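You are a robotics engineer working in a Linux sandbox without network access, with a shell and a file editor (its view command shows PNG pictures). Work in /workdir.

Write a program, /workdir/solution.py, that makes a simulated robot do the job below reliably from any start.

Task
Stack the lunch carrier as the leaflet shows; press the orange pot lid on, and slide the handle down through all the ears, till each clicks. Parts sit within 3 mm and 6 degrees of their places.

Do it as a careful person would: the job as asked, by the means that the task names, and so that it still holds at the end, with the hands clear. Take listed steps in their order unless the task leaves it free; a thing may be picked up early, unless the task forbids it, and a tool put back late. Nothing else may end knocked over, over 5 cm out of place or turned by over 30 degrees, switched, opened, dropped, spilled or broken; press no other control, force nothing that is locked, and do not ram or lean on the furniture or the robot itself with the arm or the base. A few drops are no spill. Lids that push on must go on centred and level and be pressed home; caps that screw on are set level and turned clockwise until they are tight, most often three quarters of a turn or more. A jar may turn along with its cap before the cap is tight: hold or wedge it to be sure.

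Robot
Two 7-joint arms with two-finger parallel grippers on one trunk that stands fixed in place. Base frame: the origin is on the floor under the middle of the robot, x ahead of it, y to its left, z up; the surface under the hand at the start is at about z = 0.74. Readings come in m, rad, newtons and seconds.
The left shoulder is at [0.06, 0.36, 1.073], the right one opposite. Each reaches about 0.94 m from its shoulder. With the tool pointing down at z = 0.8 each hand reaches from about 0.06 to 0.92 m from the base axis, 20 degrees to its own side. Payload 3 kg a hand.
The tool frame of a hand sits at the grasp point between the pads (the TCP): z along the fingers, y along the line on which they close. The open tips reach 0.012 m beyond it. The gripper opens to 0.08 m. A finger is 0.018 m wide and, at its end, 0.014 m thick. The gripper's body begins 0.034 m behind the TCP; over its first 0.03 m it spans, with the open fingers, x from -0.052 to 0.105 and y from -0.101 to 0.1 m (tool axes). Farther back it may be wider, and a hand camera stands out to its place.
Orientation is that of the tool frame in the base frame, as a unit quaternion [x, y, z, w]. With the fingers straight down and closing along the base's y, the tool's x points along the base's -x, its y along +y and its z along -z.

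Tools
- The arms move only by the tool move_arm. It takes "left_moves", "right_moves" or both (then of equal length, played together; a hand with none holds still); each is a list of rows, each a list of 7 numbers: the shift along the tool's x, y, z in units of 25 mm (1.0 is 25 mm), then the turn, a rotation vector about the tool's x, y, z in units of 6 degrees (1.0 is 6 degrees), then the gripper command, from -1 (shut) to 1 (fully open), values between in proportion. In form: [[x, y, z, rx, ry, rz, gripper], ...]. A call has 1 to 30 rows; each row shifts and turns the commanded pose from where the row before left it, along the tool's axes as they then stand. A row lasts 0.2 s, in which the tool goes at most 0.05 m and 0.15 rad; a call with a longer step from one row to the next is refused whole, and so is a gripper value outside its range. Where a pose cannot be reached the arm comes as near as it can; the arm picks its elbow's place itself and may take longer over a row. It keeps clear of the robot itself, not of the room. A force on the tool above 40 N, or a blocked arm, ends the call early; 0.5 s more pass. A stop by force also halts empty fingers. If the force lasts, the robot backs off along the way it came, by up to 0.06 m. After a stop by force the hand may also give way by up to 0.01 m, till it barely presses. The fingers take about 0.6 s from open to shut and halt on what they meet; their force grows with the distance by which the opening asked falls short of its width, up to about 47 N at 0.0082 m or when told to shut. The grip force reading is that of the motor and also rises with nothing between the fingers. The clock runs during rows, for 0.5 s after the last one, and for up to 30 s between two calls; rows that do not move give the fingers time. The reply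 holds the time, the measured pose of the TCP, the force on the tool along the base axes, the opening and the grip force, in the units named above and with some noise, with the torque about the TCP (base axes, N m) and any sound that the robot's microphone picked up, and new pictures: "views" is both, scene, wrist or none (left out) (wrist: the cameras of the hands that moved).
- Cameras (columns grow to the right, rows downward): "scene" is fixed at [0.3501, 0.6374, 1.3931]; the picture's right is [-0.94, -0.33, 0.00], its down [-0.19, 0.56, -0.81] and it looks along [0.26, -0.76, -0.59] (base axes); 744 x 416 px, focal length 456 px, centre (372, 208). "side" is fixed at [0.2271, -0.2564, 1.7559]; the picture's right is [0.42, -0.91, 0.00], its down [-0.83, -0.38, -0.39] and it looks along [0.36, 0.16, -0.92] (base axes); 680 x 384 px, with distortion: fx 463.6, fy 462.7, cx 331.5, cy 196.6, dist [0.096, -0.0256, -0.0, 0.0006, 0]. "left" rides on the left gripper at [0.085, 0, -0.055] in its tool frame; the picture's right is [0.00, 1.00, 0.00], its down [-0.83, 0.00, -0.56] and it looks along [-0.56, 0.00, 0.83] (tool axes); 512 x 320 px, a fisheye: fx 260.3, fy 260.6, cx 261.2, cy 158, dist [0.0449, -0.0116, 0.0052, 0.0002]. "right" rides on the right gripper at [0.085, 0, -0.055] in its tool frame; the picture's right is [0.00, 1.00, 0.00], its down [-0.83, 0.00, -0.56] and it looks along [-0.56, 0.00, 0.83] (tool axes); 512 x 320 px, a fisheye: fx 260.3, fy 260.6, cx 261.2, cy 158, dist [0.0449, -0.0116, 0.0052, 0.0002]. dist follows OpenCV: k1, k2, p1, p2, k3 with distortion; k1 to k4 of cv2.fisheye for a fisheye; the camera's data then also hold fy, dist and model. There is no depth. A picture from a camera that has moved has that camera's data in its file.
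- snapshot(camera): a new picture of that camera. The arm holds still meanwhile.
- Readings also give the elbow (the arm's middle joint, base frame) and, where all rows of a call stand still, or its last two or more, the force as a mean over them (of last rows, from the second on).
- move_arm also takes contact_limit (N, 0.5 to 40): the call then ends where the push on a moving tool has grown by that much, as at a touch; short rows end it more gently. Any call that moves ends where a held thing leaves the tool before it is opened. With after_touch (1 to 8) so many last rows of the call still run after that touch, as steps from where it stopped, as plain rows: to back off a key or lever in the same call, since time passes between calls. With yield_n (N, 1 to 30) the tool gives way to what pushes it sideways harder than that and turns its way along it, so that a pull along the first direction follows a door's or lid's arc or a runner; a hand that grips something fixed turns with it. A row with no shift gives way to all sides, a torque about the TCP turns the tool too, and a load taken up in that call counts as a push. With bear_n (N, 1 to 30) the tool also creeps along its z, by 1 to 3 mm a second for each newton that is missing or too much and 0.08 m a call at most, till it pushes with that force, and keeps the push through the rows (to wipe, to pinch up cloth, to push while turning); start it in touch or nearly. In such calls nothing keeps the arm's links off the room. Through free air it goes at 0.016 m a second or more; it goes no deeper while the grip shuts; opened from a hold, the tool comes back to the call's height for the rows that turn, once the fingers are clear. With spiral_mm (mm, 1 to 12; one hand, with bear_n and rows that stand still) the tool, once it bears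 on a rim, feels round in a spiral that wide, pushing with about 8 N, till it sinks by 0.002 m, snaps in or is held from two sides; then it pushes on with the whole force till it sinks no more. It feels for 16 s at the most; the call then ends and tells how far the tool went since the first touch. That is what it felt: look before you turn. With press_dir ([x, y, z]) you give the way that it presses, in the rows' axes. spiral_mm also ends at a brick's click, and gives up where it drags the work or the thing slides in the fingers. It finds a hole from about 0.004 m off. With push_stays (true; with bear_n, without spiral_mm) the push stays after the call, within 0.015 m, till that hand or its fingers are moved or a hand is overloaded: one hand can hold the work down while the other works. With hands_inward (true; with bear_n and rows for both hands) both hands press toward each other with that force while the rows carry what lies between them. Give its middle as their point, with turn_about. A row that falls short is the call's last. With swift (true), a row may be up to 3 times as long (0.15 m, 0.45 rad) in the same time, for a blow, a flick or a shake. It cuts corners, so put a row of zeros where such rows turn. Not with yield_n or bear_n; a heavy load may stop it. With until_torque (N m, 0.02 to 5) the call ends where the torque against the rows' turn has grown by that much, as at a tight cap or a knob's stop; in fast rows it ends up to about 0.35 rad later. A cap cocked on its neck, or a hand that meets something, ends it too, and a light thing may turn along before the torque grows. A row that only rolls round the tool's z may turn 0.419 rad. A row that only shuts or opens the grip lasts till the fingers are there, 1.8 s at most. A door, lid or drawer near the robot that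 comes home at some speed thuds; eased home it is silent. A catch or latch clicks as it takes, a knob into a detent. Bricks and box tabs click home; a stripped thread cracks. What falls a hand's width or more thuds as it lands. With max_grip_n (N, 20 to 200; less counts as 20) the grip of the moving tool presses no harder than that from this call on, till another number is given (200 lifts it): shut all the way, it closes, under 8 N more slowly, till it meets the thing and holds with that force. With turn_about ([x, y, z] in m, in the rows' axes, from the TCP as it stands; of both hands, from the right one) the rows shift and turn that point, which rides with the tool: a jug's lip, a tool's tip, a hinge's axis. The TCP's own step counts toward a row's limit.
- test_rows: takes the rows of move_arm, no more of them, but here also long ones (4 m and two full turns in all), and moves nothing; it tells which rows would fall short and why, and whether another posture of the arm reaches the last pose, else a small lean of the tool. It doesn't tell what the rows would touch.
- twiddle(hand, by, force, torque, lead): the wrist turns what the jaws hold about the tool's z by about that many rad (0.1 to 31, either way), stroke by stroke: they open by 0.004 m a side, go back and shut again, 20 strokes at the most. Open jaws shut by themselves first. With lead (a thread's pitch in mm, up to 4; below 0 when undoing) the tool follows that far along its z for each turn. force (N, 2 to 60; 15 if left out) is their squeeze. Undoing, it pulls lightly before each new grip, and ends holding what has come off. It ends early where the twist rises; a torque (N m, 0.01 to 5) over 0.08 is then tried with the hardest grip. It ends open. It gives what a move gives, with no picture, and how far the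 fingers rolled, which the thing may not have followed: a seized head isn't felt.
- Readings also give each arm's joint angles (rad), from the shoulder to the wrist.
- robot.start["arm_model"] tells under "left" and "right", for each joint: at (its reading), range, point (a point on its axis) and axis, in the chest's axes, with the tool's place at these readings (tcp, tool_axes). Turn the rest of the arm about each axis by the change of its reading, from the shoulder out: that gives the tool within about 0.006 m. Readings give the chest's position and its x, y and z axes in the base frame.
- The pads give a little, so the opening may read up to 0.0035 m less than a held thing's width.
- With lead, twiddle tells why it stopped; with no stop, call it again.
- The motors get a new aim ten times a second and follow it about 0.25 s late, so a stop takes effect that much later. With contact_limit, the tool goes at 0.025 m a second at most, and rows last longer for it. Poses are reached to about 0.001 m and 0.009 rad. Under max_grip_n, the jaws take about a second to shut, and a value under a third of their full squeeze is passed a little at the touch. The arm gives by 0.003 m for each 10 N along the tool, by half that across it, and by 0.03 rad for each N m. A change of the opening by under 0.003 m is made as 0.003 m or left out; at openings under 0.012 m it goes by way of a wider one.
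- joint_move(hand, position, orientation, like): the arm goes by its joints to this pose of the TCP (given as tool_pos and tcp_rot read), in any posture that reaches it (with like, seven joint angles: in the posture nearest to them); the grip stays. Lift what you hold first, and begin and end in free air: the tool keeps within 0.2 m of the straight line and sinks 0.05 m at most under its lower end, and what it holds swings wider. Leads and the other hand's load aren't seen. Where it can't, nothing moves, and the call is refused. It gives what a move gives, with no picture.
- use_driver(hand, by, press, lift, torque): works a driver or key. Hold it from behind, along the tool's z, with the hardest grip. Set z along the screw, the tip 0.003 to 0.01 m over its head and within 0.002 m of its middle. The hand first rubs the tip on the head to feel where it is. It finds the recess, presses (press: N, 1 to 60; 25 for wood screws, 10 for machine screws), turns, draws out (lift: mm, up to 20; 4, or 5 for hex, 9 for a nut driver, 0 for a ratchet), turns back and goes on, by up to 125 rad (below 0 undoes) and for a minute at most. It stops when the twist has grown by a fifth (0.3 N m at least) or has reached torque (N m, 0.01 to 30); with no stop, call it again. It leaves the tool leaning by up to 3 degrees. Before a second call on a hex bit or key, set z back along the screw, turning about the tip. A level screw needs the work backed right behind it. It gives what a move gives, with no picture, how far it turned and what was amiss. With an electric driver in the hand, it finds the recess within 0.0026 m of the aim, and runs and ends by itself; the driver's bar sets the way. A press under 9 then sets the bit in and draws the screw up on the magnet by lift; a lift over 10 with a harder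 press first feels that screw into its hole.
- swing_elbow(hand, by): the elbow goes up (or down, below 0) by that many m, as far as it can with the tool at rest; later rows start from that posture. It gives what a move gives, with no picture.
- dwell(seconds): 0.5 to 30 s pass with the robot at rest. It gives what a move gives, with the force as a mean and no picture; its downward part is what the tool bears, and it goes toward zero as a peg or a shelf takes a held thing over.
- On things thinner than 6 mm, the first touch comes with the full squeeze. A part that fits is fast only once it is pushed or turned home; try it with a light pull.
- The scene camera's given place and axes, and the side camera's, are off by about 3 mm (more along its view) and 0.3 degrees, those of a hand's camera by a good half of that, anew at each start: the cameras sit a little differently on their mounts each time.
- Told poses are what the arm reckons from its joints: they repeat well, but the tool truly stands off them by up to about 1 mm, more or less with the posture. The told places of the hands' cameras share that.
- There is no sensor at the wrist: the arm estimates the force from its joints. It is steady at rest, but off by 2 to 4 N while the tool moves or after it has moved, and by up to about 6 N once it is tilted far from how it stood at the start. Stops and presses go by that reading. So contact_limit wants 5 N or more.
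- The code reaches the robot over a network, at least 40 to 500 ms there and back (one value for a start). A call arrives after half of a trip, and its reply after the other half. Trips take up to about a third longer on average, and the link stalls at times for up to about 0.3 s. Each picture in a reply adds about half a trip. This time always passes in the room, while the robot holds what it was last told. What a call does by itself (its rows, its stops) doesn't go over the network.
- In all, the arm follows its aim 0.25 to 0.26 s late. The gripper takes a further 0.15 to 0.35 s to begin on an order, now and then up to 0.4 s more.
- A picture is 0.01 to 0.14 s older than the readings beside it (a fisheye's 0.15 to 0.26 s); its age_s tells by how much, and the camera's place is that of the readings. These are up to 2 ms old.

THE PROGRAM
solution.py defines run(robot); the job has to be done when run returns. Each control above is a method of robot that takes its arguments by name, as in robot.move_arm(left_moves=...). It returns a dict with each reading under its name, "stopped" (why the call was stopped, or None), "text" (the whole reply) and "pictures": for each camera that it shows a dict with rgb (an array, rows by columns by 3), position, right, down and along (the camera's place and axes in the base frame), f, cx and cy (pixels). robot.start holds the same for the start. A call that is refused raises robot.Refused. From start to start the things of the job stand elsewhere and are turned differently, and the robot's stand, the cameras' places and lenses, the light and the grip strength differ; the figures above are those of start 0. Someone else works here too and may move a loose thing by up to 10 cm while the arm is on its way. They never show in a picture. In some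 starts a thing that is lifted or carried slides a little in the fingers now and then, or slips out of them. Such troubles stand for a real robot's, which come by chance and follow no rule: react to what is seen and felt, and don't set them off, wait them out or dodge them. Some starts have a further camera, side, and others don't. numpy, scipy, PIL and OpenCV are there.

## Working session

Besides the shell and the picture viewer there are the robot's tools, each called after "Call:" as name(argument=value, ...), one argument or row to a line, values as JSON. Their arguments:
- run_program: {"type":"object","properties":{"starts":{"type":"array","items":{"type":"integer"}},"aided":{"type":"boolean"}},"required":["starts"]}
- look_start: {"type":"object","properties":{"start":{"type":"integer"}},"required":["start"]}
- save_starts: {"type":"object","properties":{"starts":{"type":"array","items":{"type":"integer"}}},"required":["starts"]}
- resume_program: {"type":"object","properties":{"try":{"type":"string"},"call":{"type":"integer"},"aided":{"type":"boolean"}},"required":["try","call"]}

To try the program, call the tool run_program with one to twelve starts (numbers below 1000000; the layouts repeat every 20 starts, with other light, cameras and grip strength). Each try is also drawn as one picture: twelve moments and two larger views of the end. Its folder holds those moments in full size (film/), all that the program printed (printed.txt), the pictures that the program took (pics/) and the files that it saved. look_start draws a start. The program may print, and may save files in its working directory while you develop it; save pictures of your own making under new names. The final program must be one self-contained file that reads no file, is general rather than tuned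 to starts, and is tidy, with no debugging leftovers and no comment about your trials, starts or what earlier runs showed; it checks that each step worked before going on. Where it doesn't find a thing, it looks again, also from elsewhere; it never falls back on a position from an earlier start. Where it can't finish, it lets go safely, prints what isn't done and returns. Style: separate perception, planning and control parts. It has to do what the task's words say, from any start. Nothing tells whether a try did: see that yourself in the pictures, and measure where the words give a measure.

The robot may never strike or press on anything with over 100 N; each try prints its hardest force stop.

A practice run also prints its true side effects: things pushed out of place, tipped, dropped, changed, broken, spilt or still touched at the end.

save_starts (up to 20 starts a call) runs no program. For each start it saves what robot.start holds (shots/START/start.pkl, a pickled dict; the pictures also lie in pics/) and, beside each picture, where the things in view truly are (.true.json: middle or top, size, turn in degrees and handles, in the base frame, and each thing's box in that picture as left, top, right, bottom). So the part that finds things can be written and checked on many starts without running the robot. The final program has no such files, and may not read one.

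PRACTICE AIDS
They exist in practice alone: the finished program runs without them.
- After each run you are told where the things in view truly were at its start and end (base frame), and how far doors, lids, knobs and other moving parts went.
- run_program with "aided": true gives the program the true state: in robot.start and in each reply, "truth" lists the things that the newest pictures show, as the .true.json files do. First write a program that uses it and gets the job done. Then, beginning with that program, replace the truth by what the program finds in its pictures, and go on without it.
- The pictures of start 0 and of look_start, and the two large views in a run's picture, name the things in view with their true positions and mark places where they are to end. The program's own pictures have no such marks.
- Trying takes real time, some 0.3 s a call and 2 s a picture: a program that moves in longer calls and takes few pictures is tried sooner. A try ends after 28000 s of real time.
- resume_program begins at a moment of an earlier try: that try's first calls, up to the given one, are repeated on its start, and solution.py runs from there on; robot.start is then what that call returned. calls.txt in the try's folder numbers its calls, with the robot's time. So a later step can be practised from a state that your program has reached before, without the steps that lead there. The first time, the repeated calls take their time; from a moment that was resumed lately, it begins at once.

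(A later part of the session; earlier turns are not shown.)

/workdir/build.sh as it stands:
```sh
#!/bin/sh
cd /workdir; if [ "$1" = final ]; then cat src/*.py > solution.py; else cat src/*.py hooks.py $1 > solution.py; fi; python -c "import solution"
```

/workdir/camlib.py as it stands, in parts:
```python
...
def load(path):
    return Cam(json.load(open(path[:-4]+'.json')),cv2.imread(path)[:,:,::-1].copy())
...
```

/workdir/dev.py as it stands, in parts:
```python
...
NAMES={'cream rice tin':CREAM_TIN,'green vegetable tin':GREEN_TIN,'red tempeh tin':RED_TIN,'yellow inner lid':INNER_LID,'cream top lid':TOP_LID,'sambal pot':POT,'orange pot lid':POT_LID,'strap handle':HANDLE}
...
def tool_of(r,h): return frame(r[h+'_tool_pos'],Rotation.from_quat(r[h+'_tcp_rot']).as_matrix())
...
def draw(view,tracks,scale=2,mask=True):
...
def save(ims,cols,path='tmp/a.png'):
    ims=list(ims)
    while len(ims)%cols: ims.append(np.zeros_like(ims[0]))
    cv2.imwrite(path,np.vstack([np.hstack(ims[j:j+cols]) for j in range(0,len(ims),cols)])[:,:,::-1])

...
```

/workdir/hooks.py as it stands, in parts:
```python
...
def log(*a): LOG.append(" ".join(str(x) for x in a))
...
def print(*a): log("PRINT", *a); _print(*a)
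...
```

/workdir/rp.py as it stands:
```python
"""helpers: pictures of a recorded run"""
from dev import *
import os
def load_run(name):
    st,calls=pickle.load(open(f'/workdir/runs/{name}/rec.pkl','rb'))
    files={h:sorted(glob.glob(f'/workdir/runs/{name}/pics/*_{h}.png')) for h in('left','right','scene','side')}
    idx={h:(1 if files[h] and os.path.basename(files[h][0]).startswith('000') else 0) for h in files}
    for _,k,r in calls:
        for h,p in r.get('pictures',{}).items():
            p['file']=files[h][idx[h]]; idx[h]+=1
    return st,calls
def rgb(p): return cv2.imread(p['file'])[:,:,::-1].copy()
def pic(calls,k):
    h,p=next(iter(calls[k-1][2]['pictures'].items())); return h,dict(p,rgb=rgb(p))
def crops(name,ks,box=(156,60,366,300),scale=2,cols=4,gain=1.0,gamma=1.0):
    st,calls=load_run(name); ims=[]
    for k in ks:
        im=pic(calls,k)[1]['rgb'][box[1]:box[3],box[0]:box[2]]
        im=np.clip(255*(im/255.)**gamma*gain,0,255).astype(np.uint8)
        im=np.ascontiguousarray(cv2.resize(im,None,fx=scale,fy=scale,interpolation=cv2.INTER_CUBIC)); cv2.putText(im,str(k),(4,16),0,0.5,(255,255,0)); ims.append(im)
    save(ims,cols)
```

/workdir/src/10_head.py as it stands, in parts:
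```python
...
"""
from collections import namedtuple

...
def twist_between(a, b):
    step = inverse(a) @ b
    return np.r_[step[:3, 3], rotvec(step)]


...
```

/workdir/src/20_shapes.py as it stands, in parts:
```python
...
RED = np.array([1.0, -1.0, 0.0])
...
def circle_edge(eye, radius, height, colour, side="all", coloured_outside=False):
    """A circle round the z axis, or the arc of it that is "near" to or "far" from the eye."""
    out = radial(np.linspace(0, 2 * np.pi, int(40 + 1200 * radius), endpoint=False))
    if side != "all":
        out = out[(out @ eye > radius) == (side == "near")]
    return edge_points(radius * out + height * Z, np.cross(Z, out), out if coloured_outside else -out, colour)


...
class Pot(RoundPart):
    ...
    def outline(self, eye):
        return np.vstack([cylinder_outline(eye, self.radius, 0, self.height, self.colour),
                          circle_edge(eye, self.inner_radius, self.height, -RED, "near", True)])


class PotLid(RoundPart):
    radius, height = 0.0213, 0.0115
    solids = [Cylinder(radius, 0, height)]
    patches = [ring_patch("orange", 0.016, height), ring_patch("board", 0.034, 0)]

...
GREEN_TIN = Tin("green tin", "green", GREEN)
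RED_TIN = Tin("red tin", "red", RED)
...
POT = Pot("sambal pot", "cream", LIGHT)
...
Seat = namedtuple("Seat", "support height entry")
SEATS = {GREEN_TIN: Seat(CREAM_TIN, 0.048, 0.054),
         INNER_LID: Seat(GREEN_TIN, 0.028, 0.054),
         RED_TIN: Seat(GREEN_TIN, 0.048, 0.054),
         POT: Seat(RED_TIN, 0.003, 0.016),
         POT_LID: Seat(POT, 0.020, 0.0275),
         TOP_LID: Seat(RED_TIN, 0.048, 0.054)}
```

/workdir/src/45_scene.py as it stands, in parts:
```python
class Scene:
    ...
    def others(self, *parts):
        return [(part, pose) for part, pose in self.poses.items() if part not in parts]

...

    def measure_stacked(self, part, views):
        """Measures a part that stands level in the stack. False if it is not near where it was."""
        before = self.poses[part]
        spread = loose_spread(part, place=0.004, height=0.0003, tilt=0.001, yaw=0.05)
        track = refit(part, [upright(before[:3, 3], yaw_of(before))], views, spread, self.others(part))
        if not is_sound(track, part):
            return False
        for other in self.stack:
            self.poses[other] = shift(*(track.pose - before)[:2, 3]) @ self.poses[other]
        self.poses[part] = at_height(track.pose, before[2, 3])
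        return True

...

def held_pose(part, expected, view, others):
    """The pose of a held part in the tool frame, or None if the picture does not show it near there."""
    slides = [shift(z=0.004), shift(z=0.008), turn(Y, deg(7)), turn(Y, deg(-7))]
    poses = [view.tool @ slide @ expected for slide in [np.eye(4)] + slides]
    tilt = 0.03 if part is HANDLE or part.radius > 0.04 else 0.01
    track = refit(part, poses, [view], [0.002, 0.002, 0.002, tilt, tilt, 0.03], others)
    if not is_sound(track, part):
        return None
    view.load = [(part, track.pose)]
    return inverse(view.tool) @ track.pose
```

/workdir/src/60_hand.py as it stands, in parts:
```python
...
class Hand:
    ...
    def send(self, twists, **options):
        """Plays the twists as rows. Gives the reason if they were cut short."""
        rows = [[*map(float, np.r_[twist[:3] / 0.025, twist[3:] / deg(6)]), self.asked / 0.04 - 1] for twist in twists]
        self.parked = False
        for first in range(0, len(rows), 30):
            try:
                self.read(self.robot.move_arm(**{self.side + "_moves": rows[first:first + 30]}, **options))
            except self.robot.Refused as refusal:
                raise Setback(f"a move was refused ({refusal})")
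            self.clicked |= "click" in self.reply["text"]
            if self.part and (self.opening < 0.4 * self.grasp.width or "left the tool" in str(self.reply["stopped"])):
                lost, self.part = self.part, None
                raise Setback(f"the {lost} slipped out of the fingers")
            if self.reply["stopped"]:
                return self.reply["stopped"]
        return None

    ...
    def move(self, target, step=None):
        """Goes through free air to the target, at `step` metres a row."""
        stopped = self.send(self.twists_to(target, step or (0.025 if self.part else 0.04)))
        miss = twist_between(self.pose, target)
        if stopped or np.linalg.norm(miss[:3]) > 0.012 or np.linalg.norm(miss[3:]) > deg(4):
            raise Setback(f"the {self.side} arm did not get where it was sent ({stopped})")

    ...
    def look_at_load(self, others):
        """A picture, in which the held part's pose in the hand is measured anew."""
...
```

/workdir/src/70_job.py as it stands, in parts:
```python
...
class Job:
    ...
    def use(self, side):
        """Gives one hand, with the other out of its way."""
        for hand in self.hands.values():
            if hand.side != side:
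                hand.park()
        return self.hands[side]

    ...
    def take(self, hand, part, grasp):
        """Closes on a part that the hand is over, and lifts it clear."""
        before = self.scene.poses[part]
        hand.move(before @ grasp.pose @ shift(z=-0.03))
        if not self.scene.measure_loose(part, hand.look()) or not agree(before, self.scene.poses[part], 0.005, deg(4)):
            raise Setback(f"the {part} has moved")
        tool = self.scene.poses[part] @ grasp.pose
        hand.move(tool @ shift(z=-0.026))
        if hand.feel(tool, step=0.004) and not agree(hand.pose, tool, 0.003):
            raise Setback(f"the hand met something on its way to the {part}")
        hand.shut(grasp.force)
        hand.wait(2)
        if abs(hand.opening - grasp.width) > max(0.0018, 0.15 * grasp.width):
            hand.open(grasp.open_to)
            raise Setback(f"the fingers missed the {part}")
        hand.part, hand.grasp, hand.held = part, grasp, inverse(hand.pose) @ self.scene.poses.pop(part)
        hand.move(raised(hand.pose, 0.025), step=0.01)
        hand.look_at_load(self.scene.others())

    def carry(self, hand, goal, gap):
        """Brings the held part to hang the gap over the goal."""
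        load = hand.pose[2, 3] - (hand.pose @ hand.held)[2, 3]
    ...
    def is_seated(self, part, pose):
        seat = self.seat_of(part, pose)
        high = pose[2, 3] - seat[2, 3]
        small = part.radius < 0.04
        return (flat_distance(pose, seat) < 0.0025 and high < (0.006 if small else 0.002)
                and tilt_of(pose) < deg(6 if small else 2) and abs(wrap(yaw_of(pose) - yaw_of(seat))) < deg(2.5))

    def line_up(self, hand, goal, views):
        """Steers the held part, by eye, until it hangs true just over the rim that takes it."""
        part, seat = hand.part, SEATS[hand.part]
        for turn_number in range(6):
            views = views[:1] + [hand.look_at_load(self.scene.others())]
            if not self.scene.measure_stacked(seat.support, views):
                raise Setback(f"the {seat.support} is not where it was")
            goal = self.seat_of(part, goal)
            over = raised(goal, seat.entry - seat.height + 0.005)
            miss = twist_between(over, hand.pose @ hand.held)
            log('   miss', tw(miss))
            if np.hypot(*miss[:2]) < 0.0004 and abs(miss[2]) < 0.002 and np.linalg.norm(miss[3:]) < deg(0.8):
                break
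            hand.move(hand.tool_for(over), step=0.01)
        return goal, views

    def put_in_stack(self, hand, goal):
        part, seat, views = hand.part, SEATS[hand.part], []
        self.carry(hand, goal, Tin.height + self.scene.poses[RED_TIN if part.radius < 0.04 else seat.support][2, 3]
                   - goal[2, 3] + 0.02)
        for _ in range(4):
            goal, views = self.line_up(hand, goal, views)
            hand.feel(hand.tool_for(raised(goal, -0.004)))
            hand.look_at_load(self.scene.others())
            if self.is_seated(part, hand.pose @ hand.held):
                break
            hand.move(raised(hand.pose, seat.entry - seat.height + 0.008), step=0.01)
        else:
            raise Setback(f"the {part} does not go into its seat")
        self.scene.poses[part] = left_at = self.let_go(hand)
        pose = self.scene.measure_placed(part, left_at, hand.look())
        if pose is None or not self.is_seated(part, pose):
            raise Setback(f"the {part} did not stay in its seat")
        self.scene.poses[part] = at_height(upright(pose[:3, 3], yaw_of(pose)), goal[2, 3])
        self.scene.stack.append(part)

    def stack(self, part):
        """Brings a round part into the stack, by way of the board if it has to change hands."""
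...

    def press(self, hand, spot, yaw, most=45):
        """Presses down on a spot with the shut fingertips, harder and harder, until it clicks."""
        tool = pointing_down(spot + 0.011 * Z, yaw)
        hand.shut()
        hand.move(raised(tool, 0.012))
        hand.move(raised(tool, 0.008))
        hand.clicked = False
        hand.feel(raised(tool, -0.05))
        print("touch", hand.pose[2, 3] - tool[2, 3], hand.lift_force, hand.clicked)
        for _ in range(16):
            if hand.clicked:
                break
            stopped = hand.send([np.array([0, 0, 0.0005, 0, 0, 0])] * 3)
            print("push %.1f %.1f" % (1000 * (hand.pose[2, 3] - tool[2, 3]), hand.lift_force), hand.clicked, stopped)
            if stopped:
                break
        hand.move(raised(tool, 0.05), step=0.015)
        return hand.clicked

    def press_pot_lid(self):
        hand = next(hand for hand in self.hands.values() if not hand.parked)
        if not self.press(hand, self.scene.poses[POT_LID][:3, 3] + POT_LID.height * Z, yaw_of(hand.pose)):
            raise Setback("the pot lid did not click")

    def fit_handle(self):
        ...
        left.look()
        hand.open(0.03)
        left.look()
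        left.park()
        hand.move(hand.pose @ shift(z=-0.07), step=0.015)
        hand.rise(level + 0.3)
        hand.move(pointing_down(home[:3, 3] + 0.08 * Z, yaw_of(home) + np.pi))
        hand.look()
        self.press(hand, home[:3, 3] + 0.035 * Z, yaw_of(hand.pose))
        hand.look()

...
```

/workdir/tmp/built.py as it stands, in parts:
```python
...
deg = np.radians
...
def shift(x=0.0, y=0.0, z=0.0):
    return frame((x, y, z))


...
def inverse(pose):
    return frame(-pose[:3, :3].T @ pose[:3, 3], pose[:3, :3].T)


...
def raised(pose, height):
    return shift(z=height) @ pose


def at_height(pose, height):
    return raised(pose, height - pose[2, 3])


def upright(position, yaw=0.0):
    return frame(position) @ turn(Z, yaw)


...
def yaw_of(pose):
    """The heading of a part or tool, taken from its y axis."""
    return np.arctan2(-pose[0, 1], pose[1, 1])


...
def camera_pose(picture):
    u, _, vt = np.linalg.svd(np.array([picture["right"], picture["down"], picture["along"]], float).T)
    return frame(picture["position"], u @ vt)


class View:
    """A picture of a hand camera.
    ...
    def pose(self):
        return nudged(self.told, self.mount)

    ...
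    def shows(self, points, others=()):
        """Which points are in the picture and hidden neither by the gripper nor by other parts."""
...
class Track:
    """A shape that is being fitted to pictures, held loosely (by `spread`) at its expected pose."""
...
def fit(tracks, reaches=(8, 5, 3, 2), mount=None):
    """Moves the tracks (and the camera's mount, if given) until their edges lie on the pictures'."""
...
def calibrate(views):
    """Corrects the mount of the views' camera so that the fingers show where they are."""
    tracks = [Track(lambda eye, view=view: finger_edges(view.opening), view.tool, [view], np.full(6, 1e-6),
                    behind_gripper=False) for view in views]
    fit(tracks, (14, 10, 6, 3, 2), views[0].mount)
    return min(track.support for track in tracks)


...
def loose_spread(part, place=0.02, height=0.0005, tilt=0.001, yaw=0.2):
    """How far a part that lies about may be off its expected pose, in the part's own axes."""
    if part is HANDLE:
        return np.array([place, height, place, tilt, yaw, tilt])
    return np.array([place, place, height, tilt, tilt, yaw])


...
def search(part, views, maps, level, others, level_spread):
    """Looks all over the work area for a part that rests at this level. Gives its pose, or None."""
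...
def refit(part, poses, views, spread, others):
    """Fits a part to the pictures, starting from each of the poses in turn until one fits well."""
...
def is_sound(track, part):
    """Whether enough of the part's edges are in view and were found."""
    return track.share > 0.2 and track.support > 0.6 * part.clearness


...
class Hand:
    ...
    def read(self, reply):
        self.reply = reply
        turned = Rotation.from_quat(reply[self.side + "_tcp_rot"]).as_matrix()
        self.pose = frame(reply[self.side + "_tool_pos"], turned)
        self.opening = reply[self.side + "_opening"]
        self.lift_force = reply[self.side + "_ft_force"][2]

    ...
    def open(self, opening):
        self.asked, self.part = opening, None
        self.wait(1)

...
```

View /workdir/tmp/a.png

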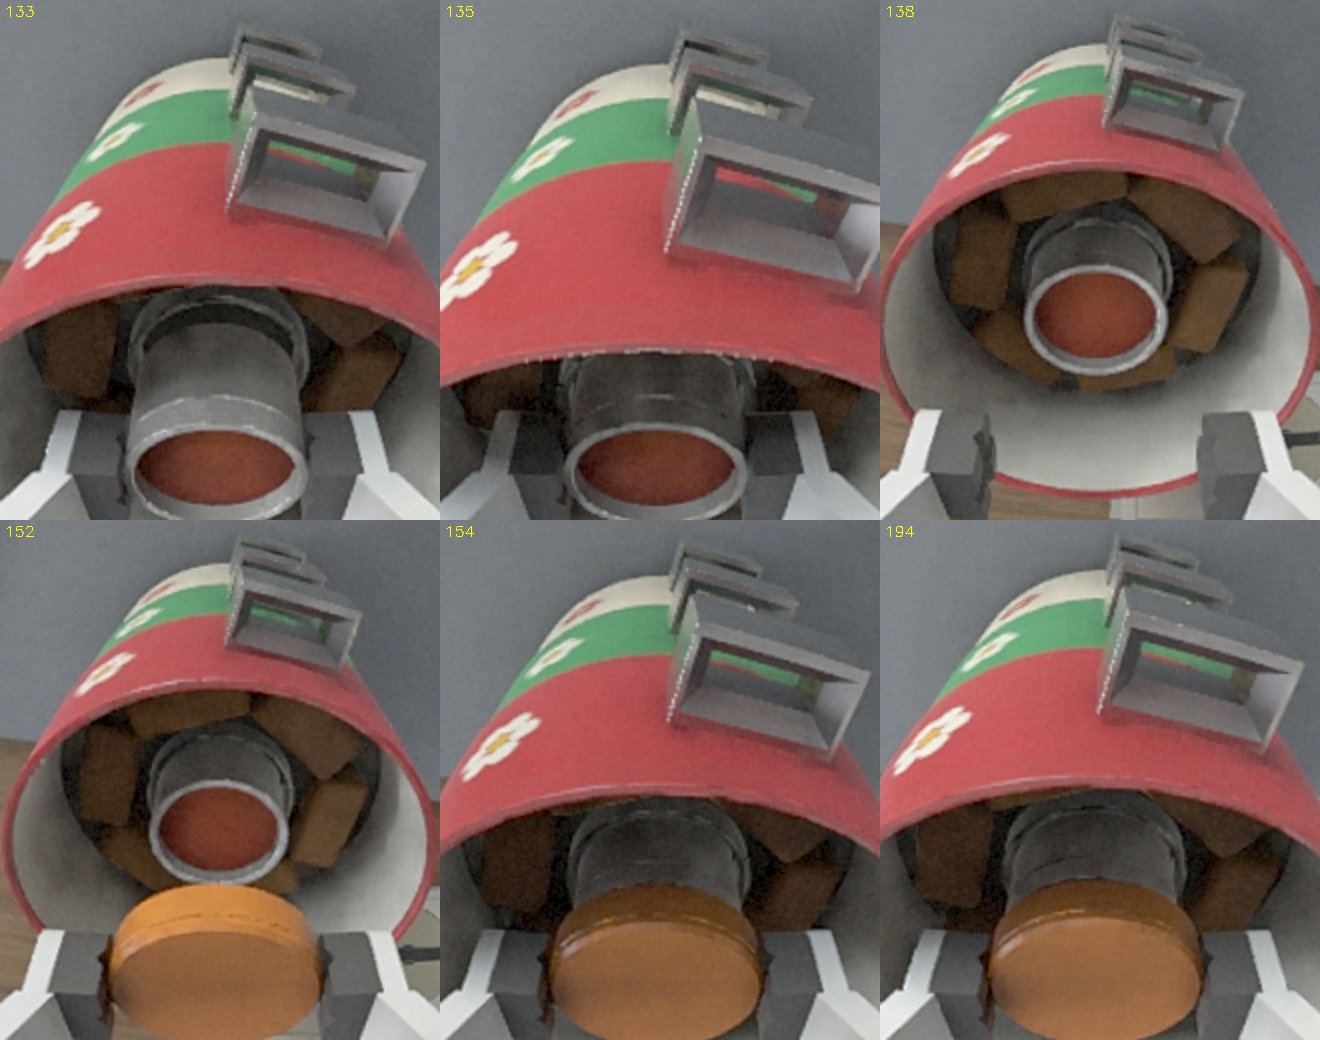

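```bash
cd /workdir && python - <<'E'
p='src/20_shapes.py'; s=open(p).read()
s=s.replace('''                          circle_edge(eye, self.inner_radius, self.height, -RED, "near", True)])
''','''                          circle_edge(eye, self.inner_radius, self.height, -RED, "near", True)])

    def rim(self, eye):
        """The edges that still show when the pot stands in the shade of a tin."""
        return np.vstack([circle_edge(eye, self.radius, self.height, self.colour),
                          circle_edge(eye, self.inner_radius, self.height, -RED, "near", True)])
''')
s=s.replace("INNER_LID: Seat(GREEN_TIN, 0.028, 0.054)","INNER_LID: Seat(GREEN_TIN, 0.027, 0.054)").replace("POT: Seat(RED_TIN, 0.003, 0.016)","POT: Seat(RED_TIN, 0.0063, 0.018)")
open(p,'w').write(s)
E
cat >> rp.py <<'E'
def views_of(name):
    st,calls=load_run(name); M={}; IT={}; V={}
    for h in('left','right'):
        IT[h]=inverse(tool_of(st,h))@camera_pose(st['pictures'][h]); M[h]=np.zeros(6)
    def view(k):
        h,p=pic(calls,k); r=calls[k-1][2]
        return View(p,np.array(r[h+'_tool_pos']),IT[h],M[h],r[h+'_opening'])
    ks=[k+1 for k,c in enumerate(calls) if c[2].get('pictures')][:4]
    vs=[view(k) for k in ks]; calibrate(vs[0::2]); calibrate(vs[1::2])
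    return calls,view
def truth(calls,k): return {NAMES[t['name']]:t for t in calls[k-1][2]['truth'] if t['name'] in NAMES}
def tw(t): return np.r_[t[:3]*1000,np.degrees(t[3:])]
E
python - <<'E'
from rp import *
calls,view=views_of('014_start4')
ims=[]
for k in (138,152,190,230):
    v=view(k); red=upright([0.765,-0.097,0.848],deg(175))
    t=refit(RED_TIN,[red],[v],loose_spread(RED_TIN,0.004,0.0003,0.001,0.05),[])
    tr=Track(POT.rim,raised(t.pose,0.0063),[v],loose_spread(POT,0.003,0.0003,0.001),[(RED_TIN,t.pose)]); fit([tr],(6,4,2,1.5))
    print(k,t.pose[:3,3]*1000,t.support,(tr.pose[:3,3]-t.pose[:3,3])*1000,tr.support,tr.share)
    ims.append(draw(v,[t,tr],2)[:560,250:760])
save(ims[:2],2)
E
```

```text
138 [764.67 -97.5  847.6 ] 0.7783928988897816 [-0.03 -0.25  6.46] 0.972988093728933 1.0
152 [764.7  -97.73 847.78] 0.7067935931080396 [-0.06 -0.13  6.37] 0.873134063322696 1.0
190 [764.55 -97.54 847.71] 0.7115198472919055 [-0.2  -0.29  6.44] 0.9528477253801045 1.0
230 [764.65 -97.55 847.66] 0.6701199349112913 [-0.16 -0.26  6.41] 0.9327498631710293 1.0
```

View /workdir/tmp/a.png

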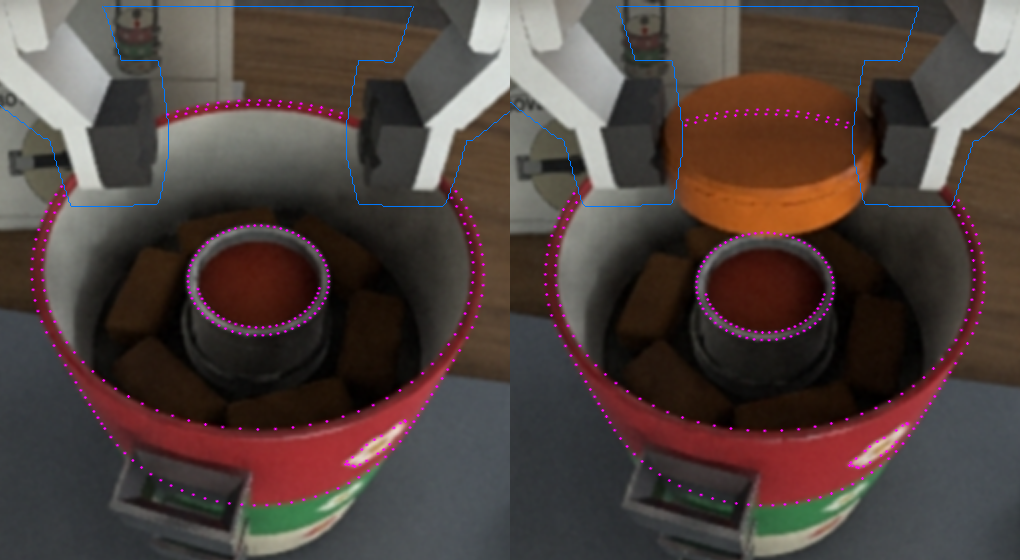

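```bash
cd /workdir && python - <<'E'
p='src/45_scene.py'; s=open(p).read()
a=s.index('    def measure_stacked'); b=s.index('def held_pose')
s=s[:a]+'''    def top_tin(self):
        return [part for part in self.stack if part.has_ears][-1]

    def measure_stack(self, views):
        """Measures the stack by its top tin, and the open pot if it shows. False if the tin is not there."""
        tin = self.top_tin()
        before = self.poses[tin]
        spread = loose_spread(tin, place=0.004, height=0.0003, tilt=0.001, yaw=0.05)
        track = refit(tin, [upright(before[:3, 3], yaw_of(before))], views, spread, self.others(tin))
        if not is_sound(track, tin):
            return False
        for part in self.stack:
            self.poses[part] = shift(*(track.pose - before)[:2, 3]) @ self.poses[part]
        self.poses[tin] = at_height(track.pose, before[2, 3])
        if self.stack[-1] is POT:
            track = Track(POT.rim, self.poses[POT], views, spread / 2, self.others(POT))
            fit([track], (6, 4, 2, 1.5))
            if track.share > 0.7 and is_sound(track, POT):
                self.poses[POT] = at_height(track.pose, self.poses[POT][2, 3])
        return True

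    def measure_placed(self, part, pose, view):
        """The pose of a part that was let go near this pose, however it has settled, or None."""
        spread = np.array([0.005, 0.005, 0.004, 0.05, 0.05, 0.05])
        if part is POT:
            track = Track(POT.rim, pose, [view], spread / 2, self.others(part))
            fit([track], (8, 6, 4, 2, 1.5))
        else:
            track = refit(part, [pose, raised(pose, 0.005)], [view], spread, self.others(part))
        return track.pose if is_sound(track, part) else None


'''+s[b:]
open(p,'w').write(s)
p='src/70_job.py'; s=open(p).read()
s=s.replace("self.scene.measure_stacked(seat.support, views)","self.scene.measure_stack(views)").replace("raised(goal, -0.004)","raised(goal, -0.0015)")
open(p,'w').write(s)
E
./build.sh
```

```text
(no output)
```

Call:
run_program(
  starts=[5],
  aided=true,
)

```text
start 5: the program ran to its end; ended at 440 s after 219 calls; force stops 0; side effects: none; picture: runs/015_start5/film.png
truly, at the start (base frame, m): cream rice tin middle [0.742, -0.05, 0.779], turned -89.0 degrees; green vegetable tin middle [0.783, 0.15, 0.779], turned -89.0 degrees; yellow inner lid middle [0.781, 0.305, 0.761], turned -89.0 degrees; red tempeh tin middle [0.623, 0.148, 0.779], turned -89.0 degrees; sambal pot middle [0.63, 0.008, 0.766], turned -39.0 degrees; cream top lid middle [0.593, 0.32, 0.768], turned 7.0 degrees; orange pot lid middle [0.646, -0.128, 0.757], turned -22.0 degrees; strap handle middle [0.715, -0.281, 0.76], turned -89.0 degrees; grey work board middle [0.702, -0.051, 0.746], turned -89.0 degrees; lunch carrier leaflet middle [1.004, 0.22, 0.873], turned -88.0 degrees
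truly, at the end (base frame, m): cream rice tin middle [0.762, -0.059, 0.779], turned -5.0 degrees; green vegetable tin middle [0.762, -0.058, 0.827], turned 175.0 degrees; yellow inner lid middle [0.762, -0.058, 0.836], turned -94.0 degrees; red tempeh tin middle [0.761, -0.059, 0.875], turned -5.0 degrees; sambal pot middle [0.76, -0.059, 0.868], turned 1.0 degrees; cream top lid middle [0.593, 0.32, 0.768], turned 7.0 degrees; orange pot lid middle [0.76, -0.059, 0.88], turned -57.0 degrees; strap handle middle [0.715, -0.281, 0.76], turned -89.0 degrees; grey work board middle [0.702, -0.051, 0.746], turned -89.0 degrees; lunch carrier leaflet middle [1.004, 0.22, 0.873], turned -88.0 degrees
touch 0.0023585179007552526 1.4 False
push 2.3 3.9 False None
push 2.2 5.3 False None
push 2.4 7.0 False None
push 2.3 9.8 False None
push 2.2 11.2 False None
push 2.1 14.2 False None
push 2.0 16.1 False None
push 1.9 19.4 False None
push 1.8 20.4 False None
push 1.7 22.1 False None
push 0.8 24.4 False None
push 0.8 25.5 False None
push 0.7 28.4 False None
push 0.7 29.8 False None
push 0.7 32.9 False None
push 0.8 34.8 False None
Looking again: the right arm did not get where it was sent (None).
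Looking again: the left arm did not get where it was sent (None).
Looking again: the left arm did not get where it was sent (None).
Looking again: the left arm did not get where it was sent (None).
EXC Setback('the left arm did not get where it was sent (None)') at call 219
```

```bash
cd /workdir && cat > show.py <<'E'
import sys,pickle,numpy as np
np.set_printoptions(precision=4,suppress=True,linewidth=200)
name,a,b=sys.argv[1],int(sys.argv[2]),int(sys.argv[3]); want=sys.argv[4:] 
st,calls=pickle.load(open(f'/workdir/runs/{name}/rec.pkl','rb'))
for k in range(a,min(b,len(calls))+1):
    n,kw,r=calls[k-1]; h='left' if 'left_moves' in kw or kw.get('hand')=='left' else 'right'
    rows=kw.get(h+'_moves',[]); t=r['text']
    notes=[l[:150] for l in t.splitlines() if 'heard' in l or 'reach' in l or 'stopped' in l]
    tr=[(x['name'][:6],x['centre'],x.get('yaw'),x.get('tilt')) for x in r.get('truth',[]) if any(x['name'].startswith(w) for w in want)] if r.get('pictures') else ''
    print(k,h[0],len(rows),{a:b for a,b in kw.items() if not a.endswith('moves')} or '',np.array(r.get(h+'_tool_pos')),r.get(h+'_ft_force'),r.get(h+'_opening'),*notes,tr)
E
grep -n -v "fit #" runs/015_start5/log.txt | cut -c1-150 | sed -n '/stack sambal/,$p' | grep -v "PRINT push" | head -60
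```

```text
91:#114 stack sambal pot
93:#117 take right sambal pot
95:   feel #121 False [ 0.1 -0.3  0.5 -0.1  0.   0. ] F [0.8, 0.1, 0.3]
96:   shut 0.0355 18.8
98:#125 put_in_stack right
101:   miss [-0.1 -0.4 50.4  0.2 -0.2 -0.2]
104:   miss [ 1.  -0.8 -0.1 -0.4 -0.3 -0.2]
107:   miss [ 0.   0.4 -0.4  0.1 -0.4  0.3]
110:   miss [-0.4  0.2 -0.1  0.1  0.2  0.3]
113:   miss [ 0.3 -0.1  0.6  0.   0.2 -0.2]
114:   feel #137 False [-0.  -0.1 -1.4  0.1  0.2  0.3] F [1.1, -0.4, 3.7]
116:   seated? True [-0.  -0.2 -0.1 -0.1 -0.   0. ]
117:   seated? True [-1.9  0.6  0.5 -0.5 -0.1  0. ]
118:#141 stack orange pot lid
120:#145 take right orange pot lid
122:   feel #149 False [ 0.1  0.5  0.3  0.1  0.1 -0. ] F [0.4, 0.2, 0.0]
123:   shut 0.0433 19.9
125:#153 put_in_stack right
128:   miss [-0.3 -0.7 35.   0.1 -0.   0.3]
131:   miss [ 0.4 -0.2  0.6  0.1  0.1 -0.2]
134:   miss [ 0.3 -0.3 -0.5 -0.4  0.3 -0.2]
137:   miss [-0.5  0.4  0.3 -0.1 -0.3 -0.2]
140:   miss [-0.1  0.3 -0.4  0.   0.2  0.3]
141:   #165 stopped in row 7 (right hand): the force on the tool changed by as muc
142:   feel #165 True [-0.7 -0.1 -3.4 -0.2  0.   0.1] F [0.6, 0.1, 1.6]
144:   seated? False [-1.7 -1.7  4.2 -4.5  4.8 -0.2]
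147:   miss [-2.6 -2.2  6.9 -4.3  4.5 -0. ]
150:   miss [-0.2  0.1  0.2 -0.1 -0.2 -0.1]
151:   #171 stopped in row 6 (right hand): the force on the tool changed by as muc
152:   feel #171 True [-1.8  0.  -9.4  0.2 -0.  -0.1] F [1.1, 0.9, 1.1]
154:   seated? False [ 1.7  1.7  6.5 -5.4  5.2 -0.2]
157:   miss [ 1.8  1.8  9.  -5.4  5.3 -0. ]
160:   miss [-0.3  0.2 -0.1  0.4 -0.  -0.1]
161:   feel #177 False [-0.8  0.  -2.5 -0.2  0.2 -0.4] F [0.9, -0.8, 4.1]
163:   seated? True [0.3 0.4 1.  0.  0.  0. ]
165:   seated? True [ 0.1  0.1  1.4 -0.1  0.6 -0. ]
166:#181 press right
167:   shut 0.0 31.6
168:   #185 stopped in row 6 (right hand): the force on the tool changed by as muc
169:   feel #185 True [ -0.3  -0.9 -52.4  -0.1   0.3  -0.2] F [1.0, 0.3, 1.4]
170:PRINT touch 0.0023585179007552526 1.4 False
181:   #196 None heard: snap
188:PRINT Looking again: the right arm did not get where it was sent (None).
189:#204 survey
191:   found level 751.6 missing []
192:#214 press left
193:   shut 0.0 27.0
194:PRINT Looking again: the left arm did not get where it was sent (None).
195:PRINT Looking again: the left arm did not get where it was sent (None).
196:PRINT Looking again: the left arm did not get where it was sent (None).
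197:Traceback (most recent call last):
198:  File "solution.py", line 1486, in run
199:    try: _run(rec)
200:         ~~~~^^^^^
201:  File "solution.py", line 1438, in run
202:    job.attempt(job.press_pot_lid)
203:    ~~~~~~~~~~~^^^^^^^^^^^^^^^^^^^
204:  File "solution.py", line 1421, in attempt
205:    self.free_hands()
206:    ~~~~~~~~~~~~~~~^^
```

```bash
cd /workdir && python show.py 015_start5 164 204 orang samba red | cut -c1-330; python - <<'E'
from rp import *
st,calls=load_run('015_start5')
print(calls[195][2]['text'][:900]); print(calls[170][2]['text'][:700]); print(calls[201][2]['text'][:700]); print(calls[215][2]['text'][:900])
crops('015_start5',[164,166,170,172,178,181],box=(150,60,370,300),scale=2,cols=3,gamma=0.6)
E
```

```text
164 r 2 {'views': 'wrist'} [ 0.7586 -0.0594  0.8995] [1.5, 0.1, 0.5] 0.0433 [('red te', [0.76, -0.059, 0.875], -5.0, 0), ('sambal', [0.759, -0.06, 0.868], 0.0, 0), ('orange', [0.76, -0.059, 0.892], -57.0, 0)]
165 r 7 {'contact_limit': 6} [ 0.7591 -0.0597  0.8893] [0.6, 0.1, 1.6] 0.0433 stopped in row 7 (right hand): the force on the tool changed by as much as was asked; the commanded pose now lies on the row's line, as far along as t 
166 r 2 {'views': 'wrist'} [ 0.7591 -0.0596  0.8893] [0.6, 0.0, 1.4] 0.0433 [('red te', [0.76, -0.059, 0.875], -5.0, 0), ('sambal', [0.76, -0.06, 0.869], 1.0, 0), ('orange', [0.761, -0.059, 0.882], -58.0, 2)]
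167 r 2  [ 0.7589 -0.0595  0.9043] [0.7, 0.0, 0.1] 0.0433 
168 r 2 {'views': 'wrist'} [ 0.7589 -0.0594  0.9041] [0.7, 0.1, 0.2] 0.0433 [('red te', [0.76, -0.059, 0.875], -5.0, 0), ('sambal', [0.76, -0.06, 0.868], 1.0, 0), ('orange', [0.761, -0.059, 0.896], -58.0, 2)]
169 r 3  [ 0.7606 -0.059   0.898 ] [-0.1, 0.9, 0.5] 0.0433 
170 r 2 {'views': 'wrist'} [ 0.7606 -0.059   0.8978] [-0.1, 0.8, 0.6] 0.0433 [('red te', [0.76, -0.059, 0.875], -5.0, 0), ('sambal', [0.76, -0.06, 0.868], 1.0, 0), ('orange', [0.763, -0.059, 0.89], -58.0, 4)]
171 r 8 {'contact_limit': 6} [ 0.7614 -0.0591  0.8932] [1.1, 0.9, 1.1] 0.0433 stopped in row 6 (right hand): the force on the tool changed by as much as was asked; the commanded pose now lies on the row's line, as far along as t 
172 r 2 {'views': 'wrist'} [ 0.761  -0.0591  0.8933] [0.6, 0.1, -0.1] 0.0433 [('red te', [0.76, -0.059, 0.875], -5.0, 0), ('sambal', [0.76, -0.06, 0.868], 1.0, 0), ('orange', [0.763, -0.059, 0.886], -58.0, 7)]
173 r 2  [ 0.7611 -0.0592  0.9085] [1.4, 0.3, -0.2] 0.0433 
174 r 2 {'views': 'wrist'} [ 0.761  -0.0592  0.9084] [1.5, 0.2, -0.1] 0.0433 [('red te', [0.76, -0.059, 0.875], -5.0, 0), ('sambal', [0.76, -0.06, 0.868], 1.0, 0), ('orange', [0.763, -0.059, 0.901], -58.0, 7)]
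175 r 3  [ 0.756  -0.0601  0.9001] [0.3, 0.0, 0.4] 0.0433 
176 r 2 {'views': 'wrist'} [ 0.7564 -0.0598  0.8992] [0.9, 0.2, 0.4] 0.0433 [('red te', [0.76, -0.059, 0.875], -5.0, 0), ('sambal', [0.76, -0.06, 0.868], 1.0, 0), ('orange', [0.759, -0.059, 0.892], -58.0, 1)]
177 r 7 {'contact_limit': 6} [ 0.7567 -0.06    0.888 ] [0.9, -0.8, 4.1] 0.0433 
178 r 2 {'views': 'wrist'} [ 0.7568 -0.0599  0.888 ] [1.3, -0.5, 3.9] 0.0433 [('red te', [0.76, -0.059, 0.875], -5.0, 0), ('sambal', [0.76, -0.06, 0.868], 1.0, 0), ('orange', [0.76, -0.059, 0.881], -57.0, 0)]
179 r 1  [ 0.7565 -0.0601  0.8859] [0.5, -0.3, 0.4] 0.0496 
180 r 4  [ 0.7565 -0.0602  0.9356] [0.4, 0.2, -1.0] 0.0496 
181 r 2 {'views': 'wrist'} [ 0.7565 -0.0599  0.9357] [0.4, 0.8, -0.6] 0.0496 [('red te', [0.76, -0.059, 0.875], -5.0, 0), ('sambal', [0.76, -0.06, 0.868], 1.0, 0), ('orange', [0.76, -0.059, 0.881], -57.0, 0)]
182 r 1 {'max_grip_n': 200} [ 0.7565 -0.0599  0.9357] [0.5, 0.6, -0.6] 0.0 
183 r 2  [ 0.7586 -0.0584  0.9096] [0.1, 0.1, 1.9] 0.0 
184 r 1  [ 0.7588 -0.0602  0.9029] [1.5, 1.3, 1.0] 0.0 
185 r 29 {'contact_limit': 6} [ 0.7595 -0.0602  0.8988] [1.0, 0.3, 1.4] 0.0 stopped in row 6 (right hand): the force on the tool changed by as much as was asked; the commanded pose now lies on the row's line, as far along as t 
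186 r 3  [ 0.7596 -0.0601  0.8987] [0.8, 0.1, 3.9] 0.0 
187 r 3  [ 0.7598 -0.06    0.8986] [0.3, -0.2, 5.3] 0.0 
188 r 3  [ 0.76   -0.06    0.8988] [-0.1, -0.2, 7.0] 0.0 
189 r 3  [ 0.76   -0.0601  0.8987] [0.8, 0.5, 9.8] 0.0 
190 r 3  [ 0.7602 -0.0601  0.8986] [0.4, 0.3, 11.2] 0.0 
191 r 3  [ 0.7605 -0.0599  0.8985] [-1.0, -0.4, 14.2] 0.0 
192 r 3  [ 0.7605 -0.0596  0.8984] [-1.7, -0.7, 16.1] 0.0 
193 r 3  [ 0.7606 -0.0595  0.8983] [-3.3, -1.4, 19.4] 0.0 
194 r 3  [ 0.7606 -0.0595  0.8982] [-1.5, -0.3, 20.4] 0.0 
195 r 3  [ 0.7608 -0.0594  0.8981] [-4.3, -1.8, 22.1] 0.0 
196 r 3  [ 0.7609 -0.0596  0.8972] [-4.9, -1.6, 24.4] 0.0 heard: snap 
197 r 3  [ 0.7609 -0.0596  0.8972] [-2.9, -0.7, 25.5] 0.0 
198 r 3  [ 0.761  -0.0595  0.8971] [-3.9, -1.1, 28.4] 0.0 
199 r 3  [ 0.7611 -0.0594  0.8971] [-4.5, -1.4, 29.8] 0.0 
200 r 3  [ 0.7614 -0.0593  0.8971] [-5.9, -2.0, 32.9] 0.0 
201 r 3  [ 0.7615 -0.0591  0.8972] [-6.5, -2.3, 34.8] 0.0 
202 r 4  [ 0.7573 -0.0597  0.9239] [1.2, 0.1, 0.5] 0.0 
203 r 3  [ 0.7568 -0.06    1.0199] [0.7, 0.1, 0.0] 0.0 
204 r 16  [ 0.3799 -0.5289  1.0822] [1.6, 1.6, 0.1] 0.0 
time: 383.9
left_tool_pos: [0.3812, 0.5315, 1.085]
left_tcp_rot: [0.002, 1.0, 0.001, -0.001]
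left_ft_force: [-0.8, -0.9, -0.8]
left_ft_torque: [-0.07, -0.16, -0.1]
left_opening: 0.0355
left_grasp_force: 0.1
left_joint angles: [-0.271, -0.595, -0.197, 2.597, -0.126, 1.134, -0.384]
left_elbow: [-0.05, 0.3458, 1.3799]
right_tool_pos: [0.7609, -0.0596, 0.8972]
right_tcp_rot: [-0.091, 0.996, 0.003, 0.001]
right_ft_force: [-4.9, -1.6, 24.4]
right_ft_torque: [-0.29, 0.28, -0.11]
right_opening: 0.0
right_grasp_force: 31.9
right_joint angles: [0.188, 0.911, 0.335, 1.171, -0.29, 1.101, 0.349]
right_elbow: [0.3468, -0.278, 1.2051]
right joints allow a turn about the tool's z of: [1.92, -4.189]
chest position: [-0.0008, 0.0, 1.0728]
chest axes: [[1.0, 0.0, 0.0008], [0.0, 1.0, 0.0], [-0.0008, 0.0, 1.0]]
heard: snap
time: 343.6
left_tool_pos: [0.3821, 0.5315, 1.0847]
left_tcp_rot: [0.002, 1.0, 0.001, -0.001]
left_ft_force: [1.5, -1.0, -0.7]
left_ft_torque: [0.05, 0.07, -0.17]
left_opening: 0.0355
left_grasp_force: 0.1
left_joint angles: [-0.271, -0.595, -0.197, 2.597, -0.126, 1.134, -0.384]
left_elbow: [-0.0501, 0.346, 1.3801]
right_tool_pos: [0.7614, -0.0591, 0.8932]
right_tcp_rot: [-0.087, 0.995, 0.005, 0.057]
right_ft_force: [1.1, 0.9, 1.1]
right_ft_torque: [-0.12, 0.11, -0.23]
right_opening: 0.0433
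right_grasp_force: 20.2
right_joint angles: [0.169, 0.846, 0.335, 1.325, -0.347, 0.913, 0.41]
right_elbow: [0.3399, -0.2851, 1.224]
right joints allow a turn about the tool's z of: [2.094, -4.363]
chest p
time: 393.5
left_tool_pos: [0.3822, 0.5314, 1.0846]
left_tcp_rot: [0.002, 1.0, 0.001, -0.001]
left_ft_force: [-0.1, -0.9, -1.4]
left_ft_torque: [0.03, 0.04, -0.19]
left_opening: 0.0355
left_grasp_force: 0.1
left_joint angles: [-0.271, -0.595, -0.197, 2.597, -0.126, 1.134, -0.384]
left_elbow: [-0.05, 0.3458, 1.3799]
right_tool_pos: [0.7573, -0.0597, 0.9239]
right_tcp_rot: [-0.092, 0.996, -0.003, -0.007]
right_ft_force: [1.2, 0.1, 0.5]
right_ft_torque: [-0.09, 0.13, -0.05]
right_opening: 0.0
right_grasp_force: 32.1
right_joint angles: [0.195, 0.874, 0.333, 1.157, -0.279, 1.166, 0.346]
right_elbow: [0.3422, -0.2771, 1.2159]
right joints allow a turn about the tool's z of: [1.92, -4.189]
chest p
time: 436.0
left_tool_pos: [0.7537, -0.0433, 0.9186]
left_tcp_rot: [-0.002, 1.0, 0.002, -0.007]
left_ft_force: [-1.2, 0.7, -0.3]
left_ft_torque: [-0.13, 0.04, -0.14]
left_opening: 0.0
left_grasp_force: 26.8
left_joint angles: [0.48, 1.262, 0.176, 0.436, -0.164, 1.464, 0.557]
left_elbow: [0.3419, 0.197, 1.0919]
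left hand out of reach, approached as far as the arm can: row 8 (row 8: the arm is stretched; short by 0.02 m and 0.017 rad)
right_tool_pos: [0.6879, -0.2696, 1.075]
right_tcp_rot: [-0.001, 0.991, -0.001, -0.132]
right_ft_force: [1.6, -0.5, 1.5]
right_ft_torque: [-0.08, 0.09, -0.19]
right_opening: 0.0795
right_grasp_force: 0.1
right_joint angles: [-0.094, 0.463, 0.295, 1.396, -0.084, 1.564, 0.197]
right_elbow: [0.273, -0.3562, 1.32]
left joints allow a turn about the tool's z of: [4.189, -1.571]
chest position: [-0.0002, 0.0001, 1.0732]
chest axes: [[1.0, -0.0001, 0.0], [0.0001, 1.
```

View /workdir/tmp/a.png

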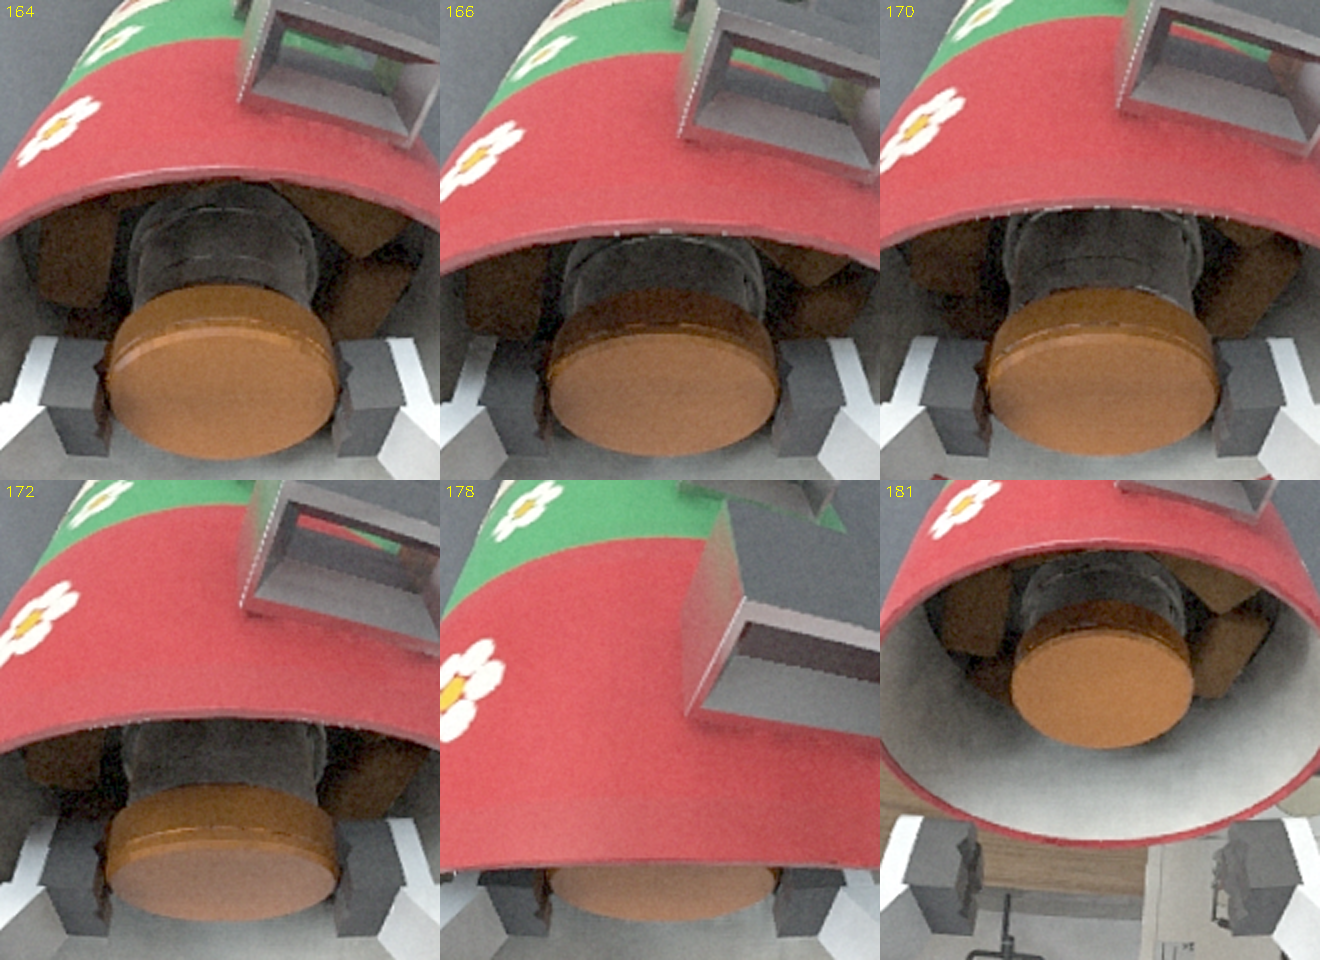

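```bash
cd /workdir
python - <<'E'
p='src/60_hand.py'; s=open(p).read()
s=s.replace('''            self.clicked |= "click" in self.reply["text"]
''','''            self.clicked |= bool(re.search(r"heard:.*(click|snap)", self.reply["text"]))
''')
open(p,'w').write(s)
p='src/10_head.py'; s=open(p).read()
s=s.replace("from collections import namedtuple","import re\nfrom collections import namedtuple")
open(p,'w').write(s)
p='src/20_shapes.py'; s=open(p).read()
s=s.replace("POT_LID: Seat(POT, 0.020, 0.0275)","POT_LID: Seat(POT, 0.0213, 0.0275)")
open(p,'w').write(s)
p='src/70_job.py'; s=open(p).read()
a=s.index('        print("touch"'); b=s.index('        return hand.clicked')
s=s[:a]+'''        touch, pushed = hand.pose, np.zeros(6)
        log("touch", hand.pose[2, 3], hand.lift_force, hand.clicked)
        for _ in range(22):
            if hand.clicked and not more or hand.lift_force > 36:
                break
            step = np.r_[twist_between(hand.pose, touch)[:2], 0.003, 0, 0, 0]
            stopped = hand.send([step / 3] * 3)
            pushed = pushed + step if not stopped else np.zeros(6)
            log("push", tw(twist_between(touch, hand.pose)), hand.reply[hand.side + "_ft_force"], hand.clicked, stopped)
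            if stopped:
                break
        sunk = twist_between(touch, hand.pose)[2]
        hand.send([-(pushed - [0, 0, sunk, 0, 0, 0]) / 4] * 4)
        hand.move(raised(hand.pose, 0.05), step=0.015)
'''+s[b:]
s=s.replace("def press(self, hand, spot, yaw, most=45)","def press(self, hand, spot, yaw, more=False)").replace("0.035 * Z, yaw_of(hand.pose))","0.035 * Z, yaw_of(hand.pose), True)")
s=s.replace('''            hand.look_at_load(self.scene.others())
            if self.is_seated(part, hand.pose @ hand.held):
                break
''','''            if part.radius < 0.04:
                if (hand.pose @ hand.held)[2, 3] < goal[2, 3] + 0.0035:
                    break
            else:
                hand.look_at_load(self.scene.others())
                if self.is_seated(part, hand.pose @ hand.held):
                    break
''')
s=s.replace("hand = next(hand for hand in self.hands.values() if not hand.parked)","hand = self.use('right')")
open(p,'w').write(s)
p='src/45_scene.py'; s=open(p).read()
s=s.replace("track = Track(POT.rim, pose, [view], spread / 2, self.others(part))","track = Track(POT.rim, pose, [view], loose_spread(POT, 0.005, 0.0003, 0.01), self.others(part))")
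open(p,'w').write(s)
E
./build.sh
```

```text
(no output)
```

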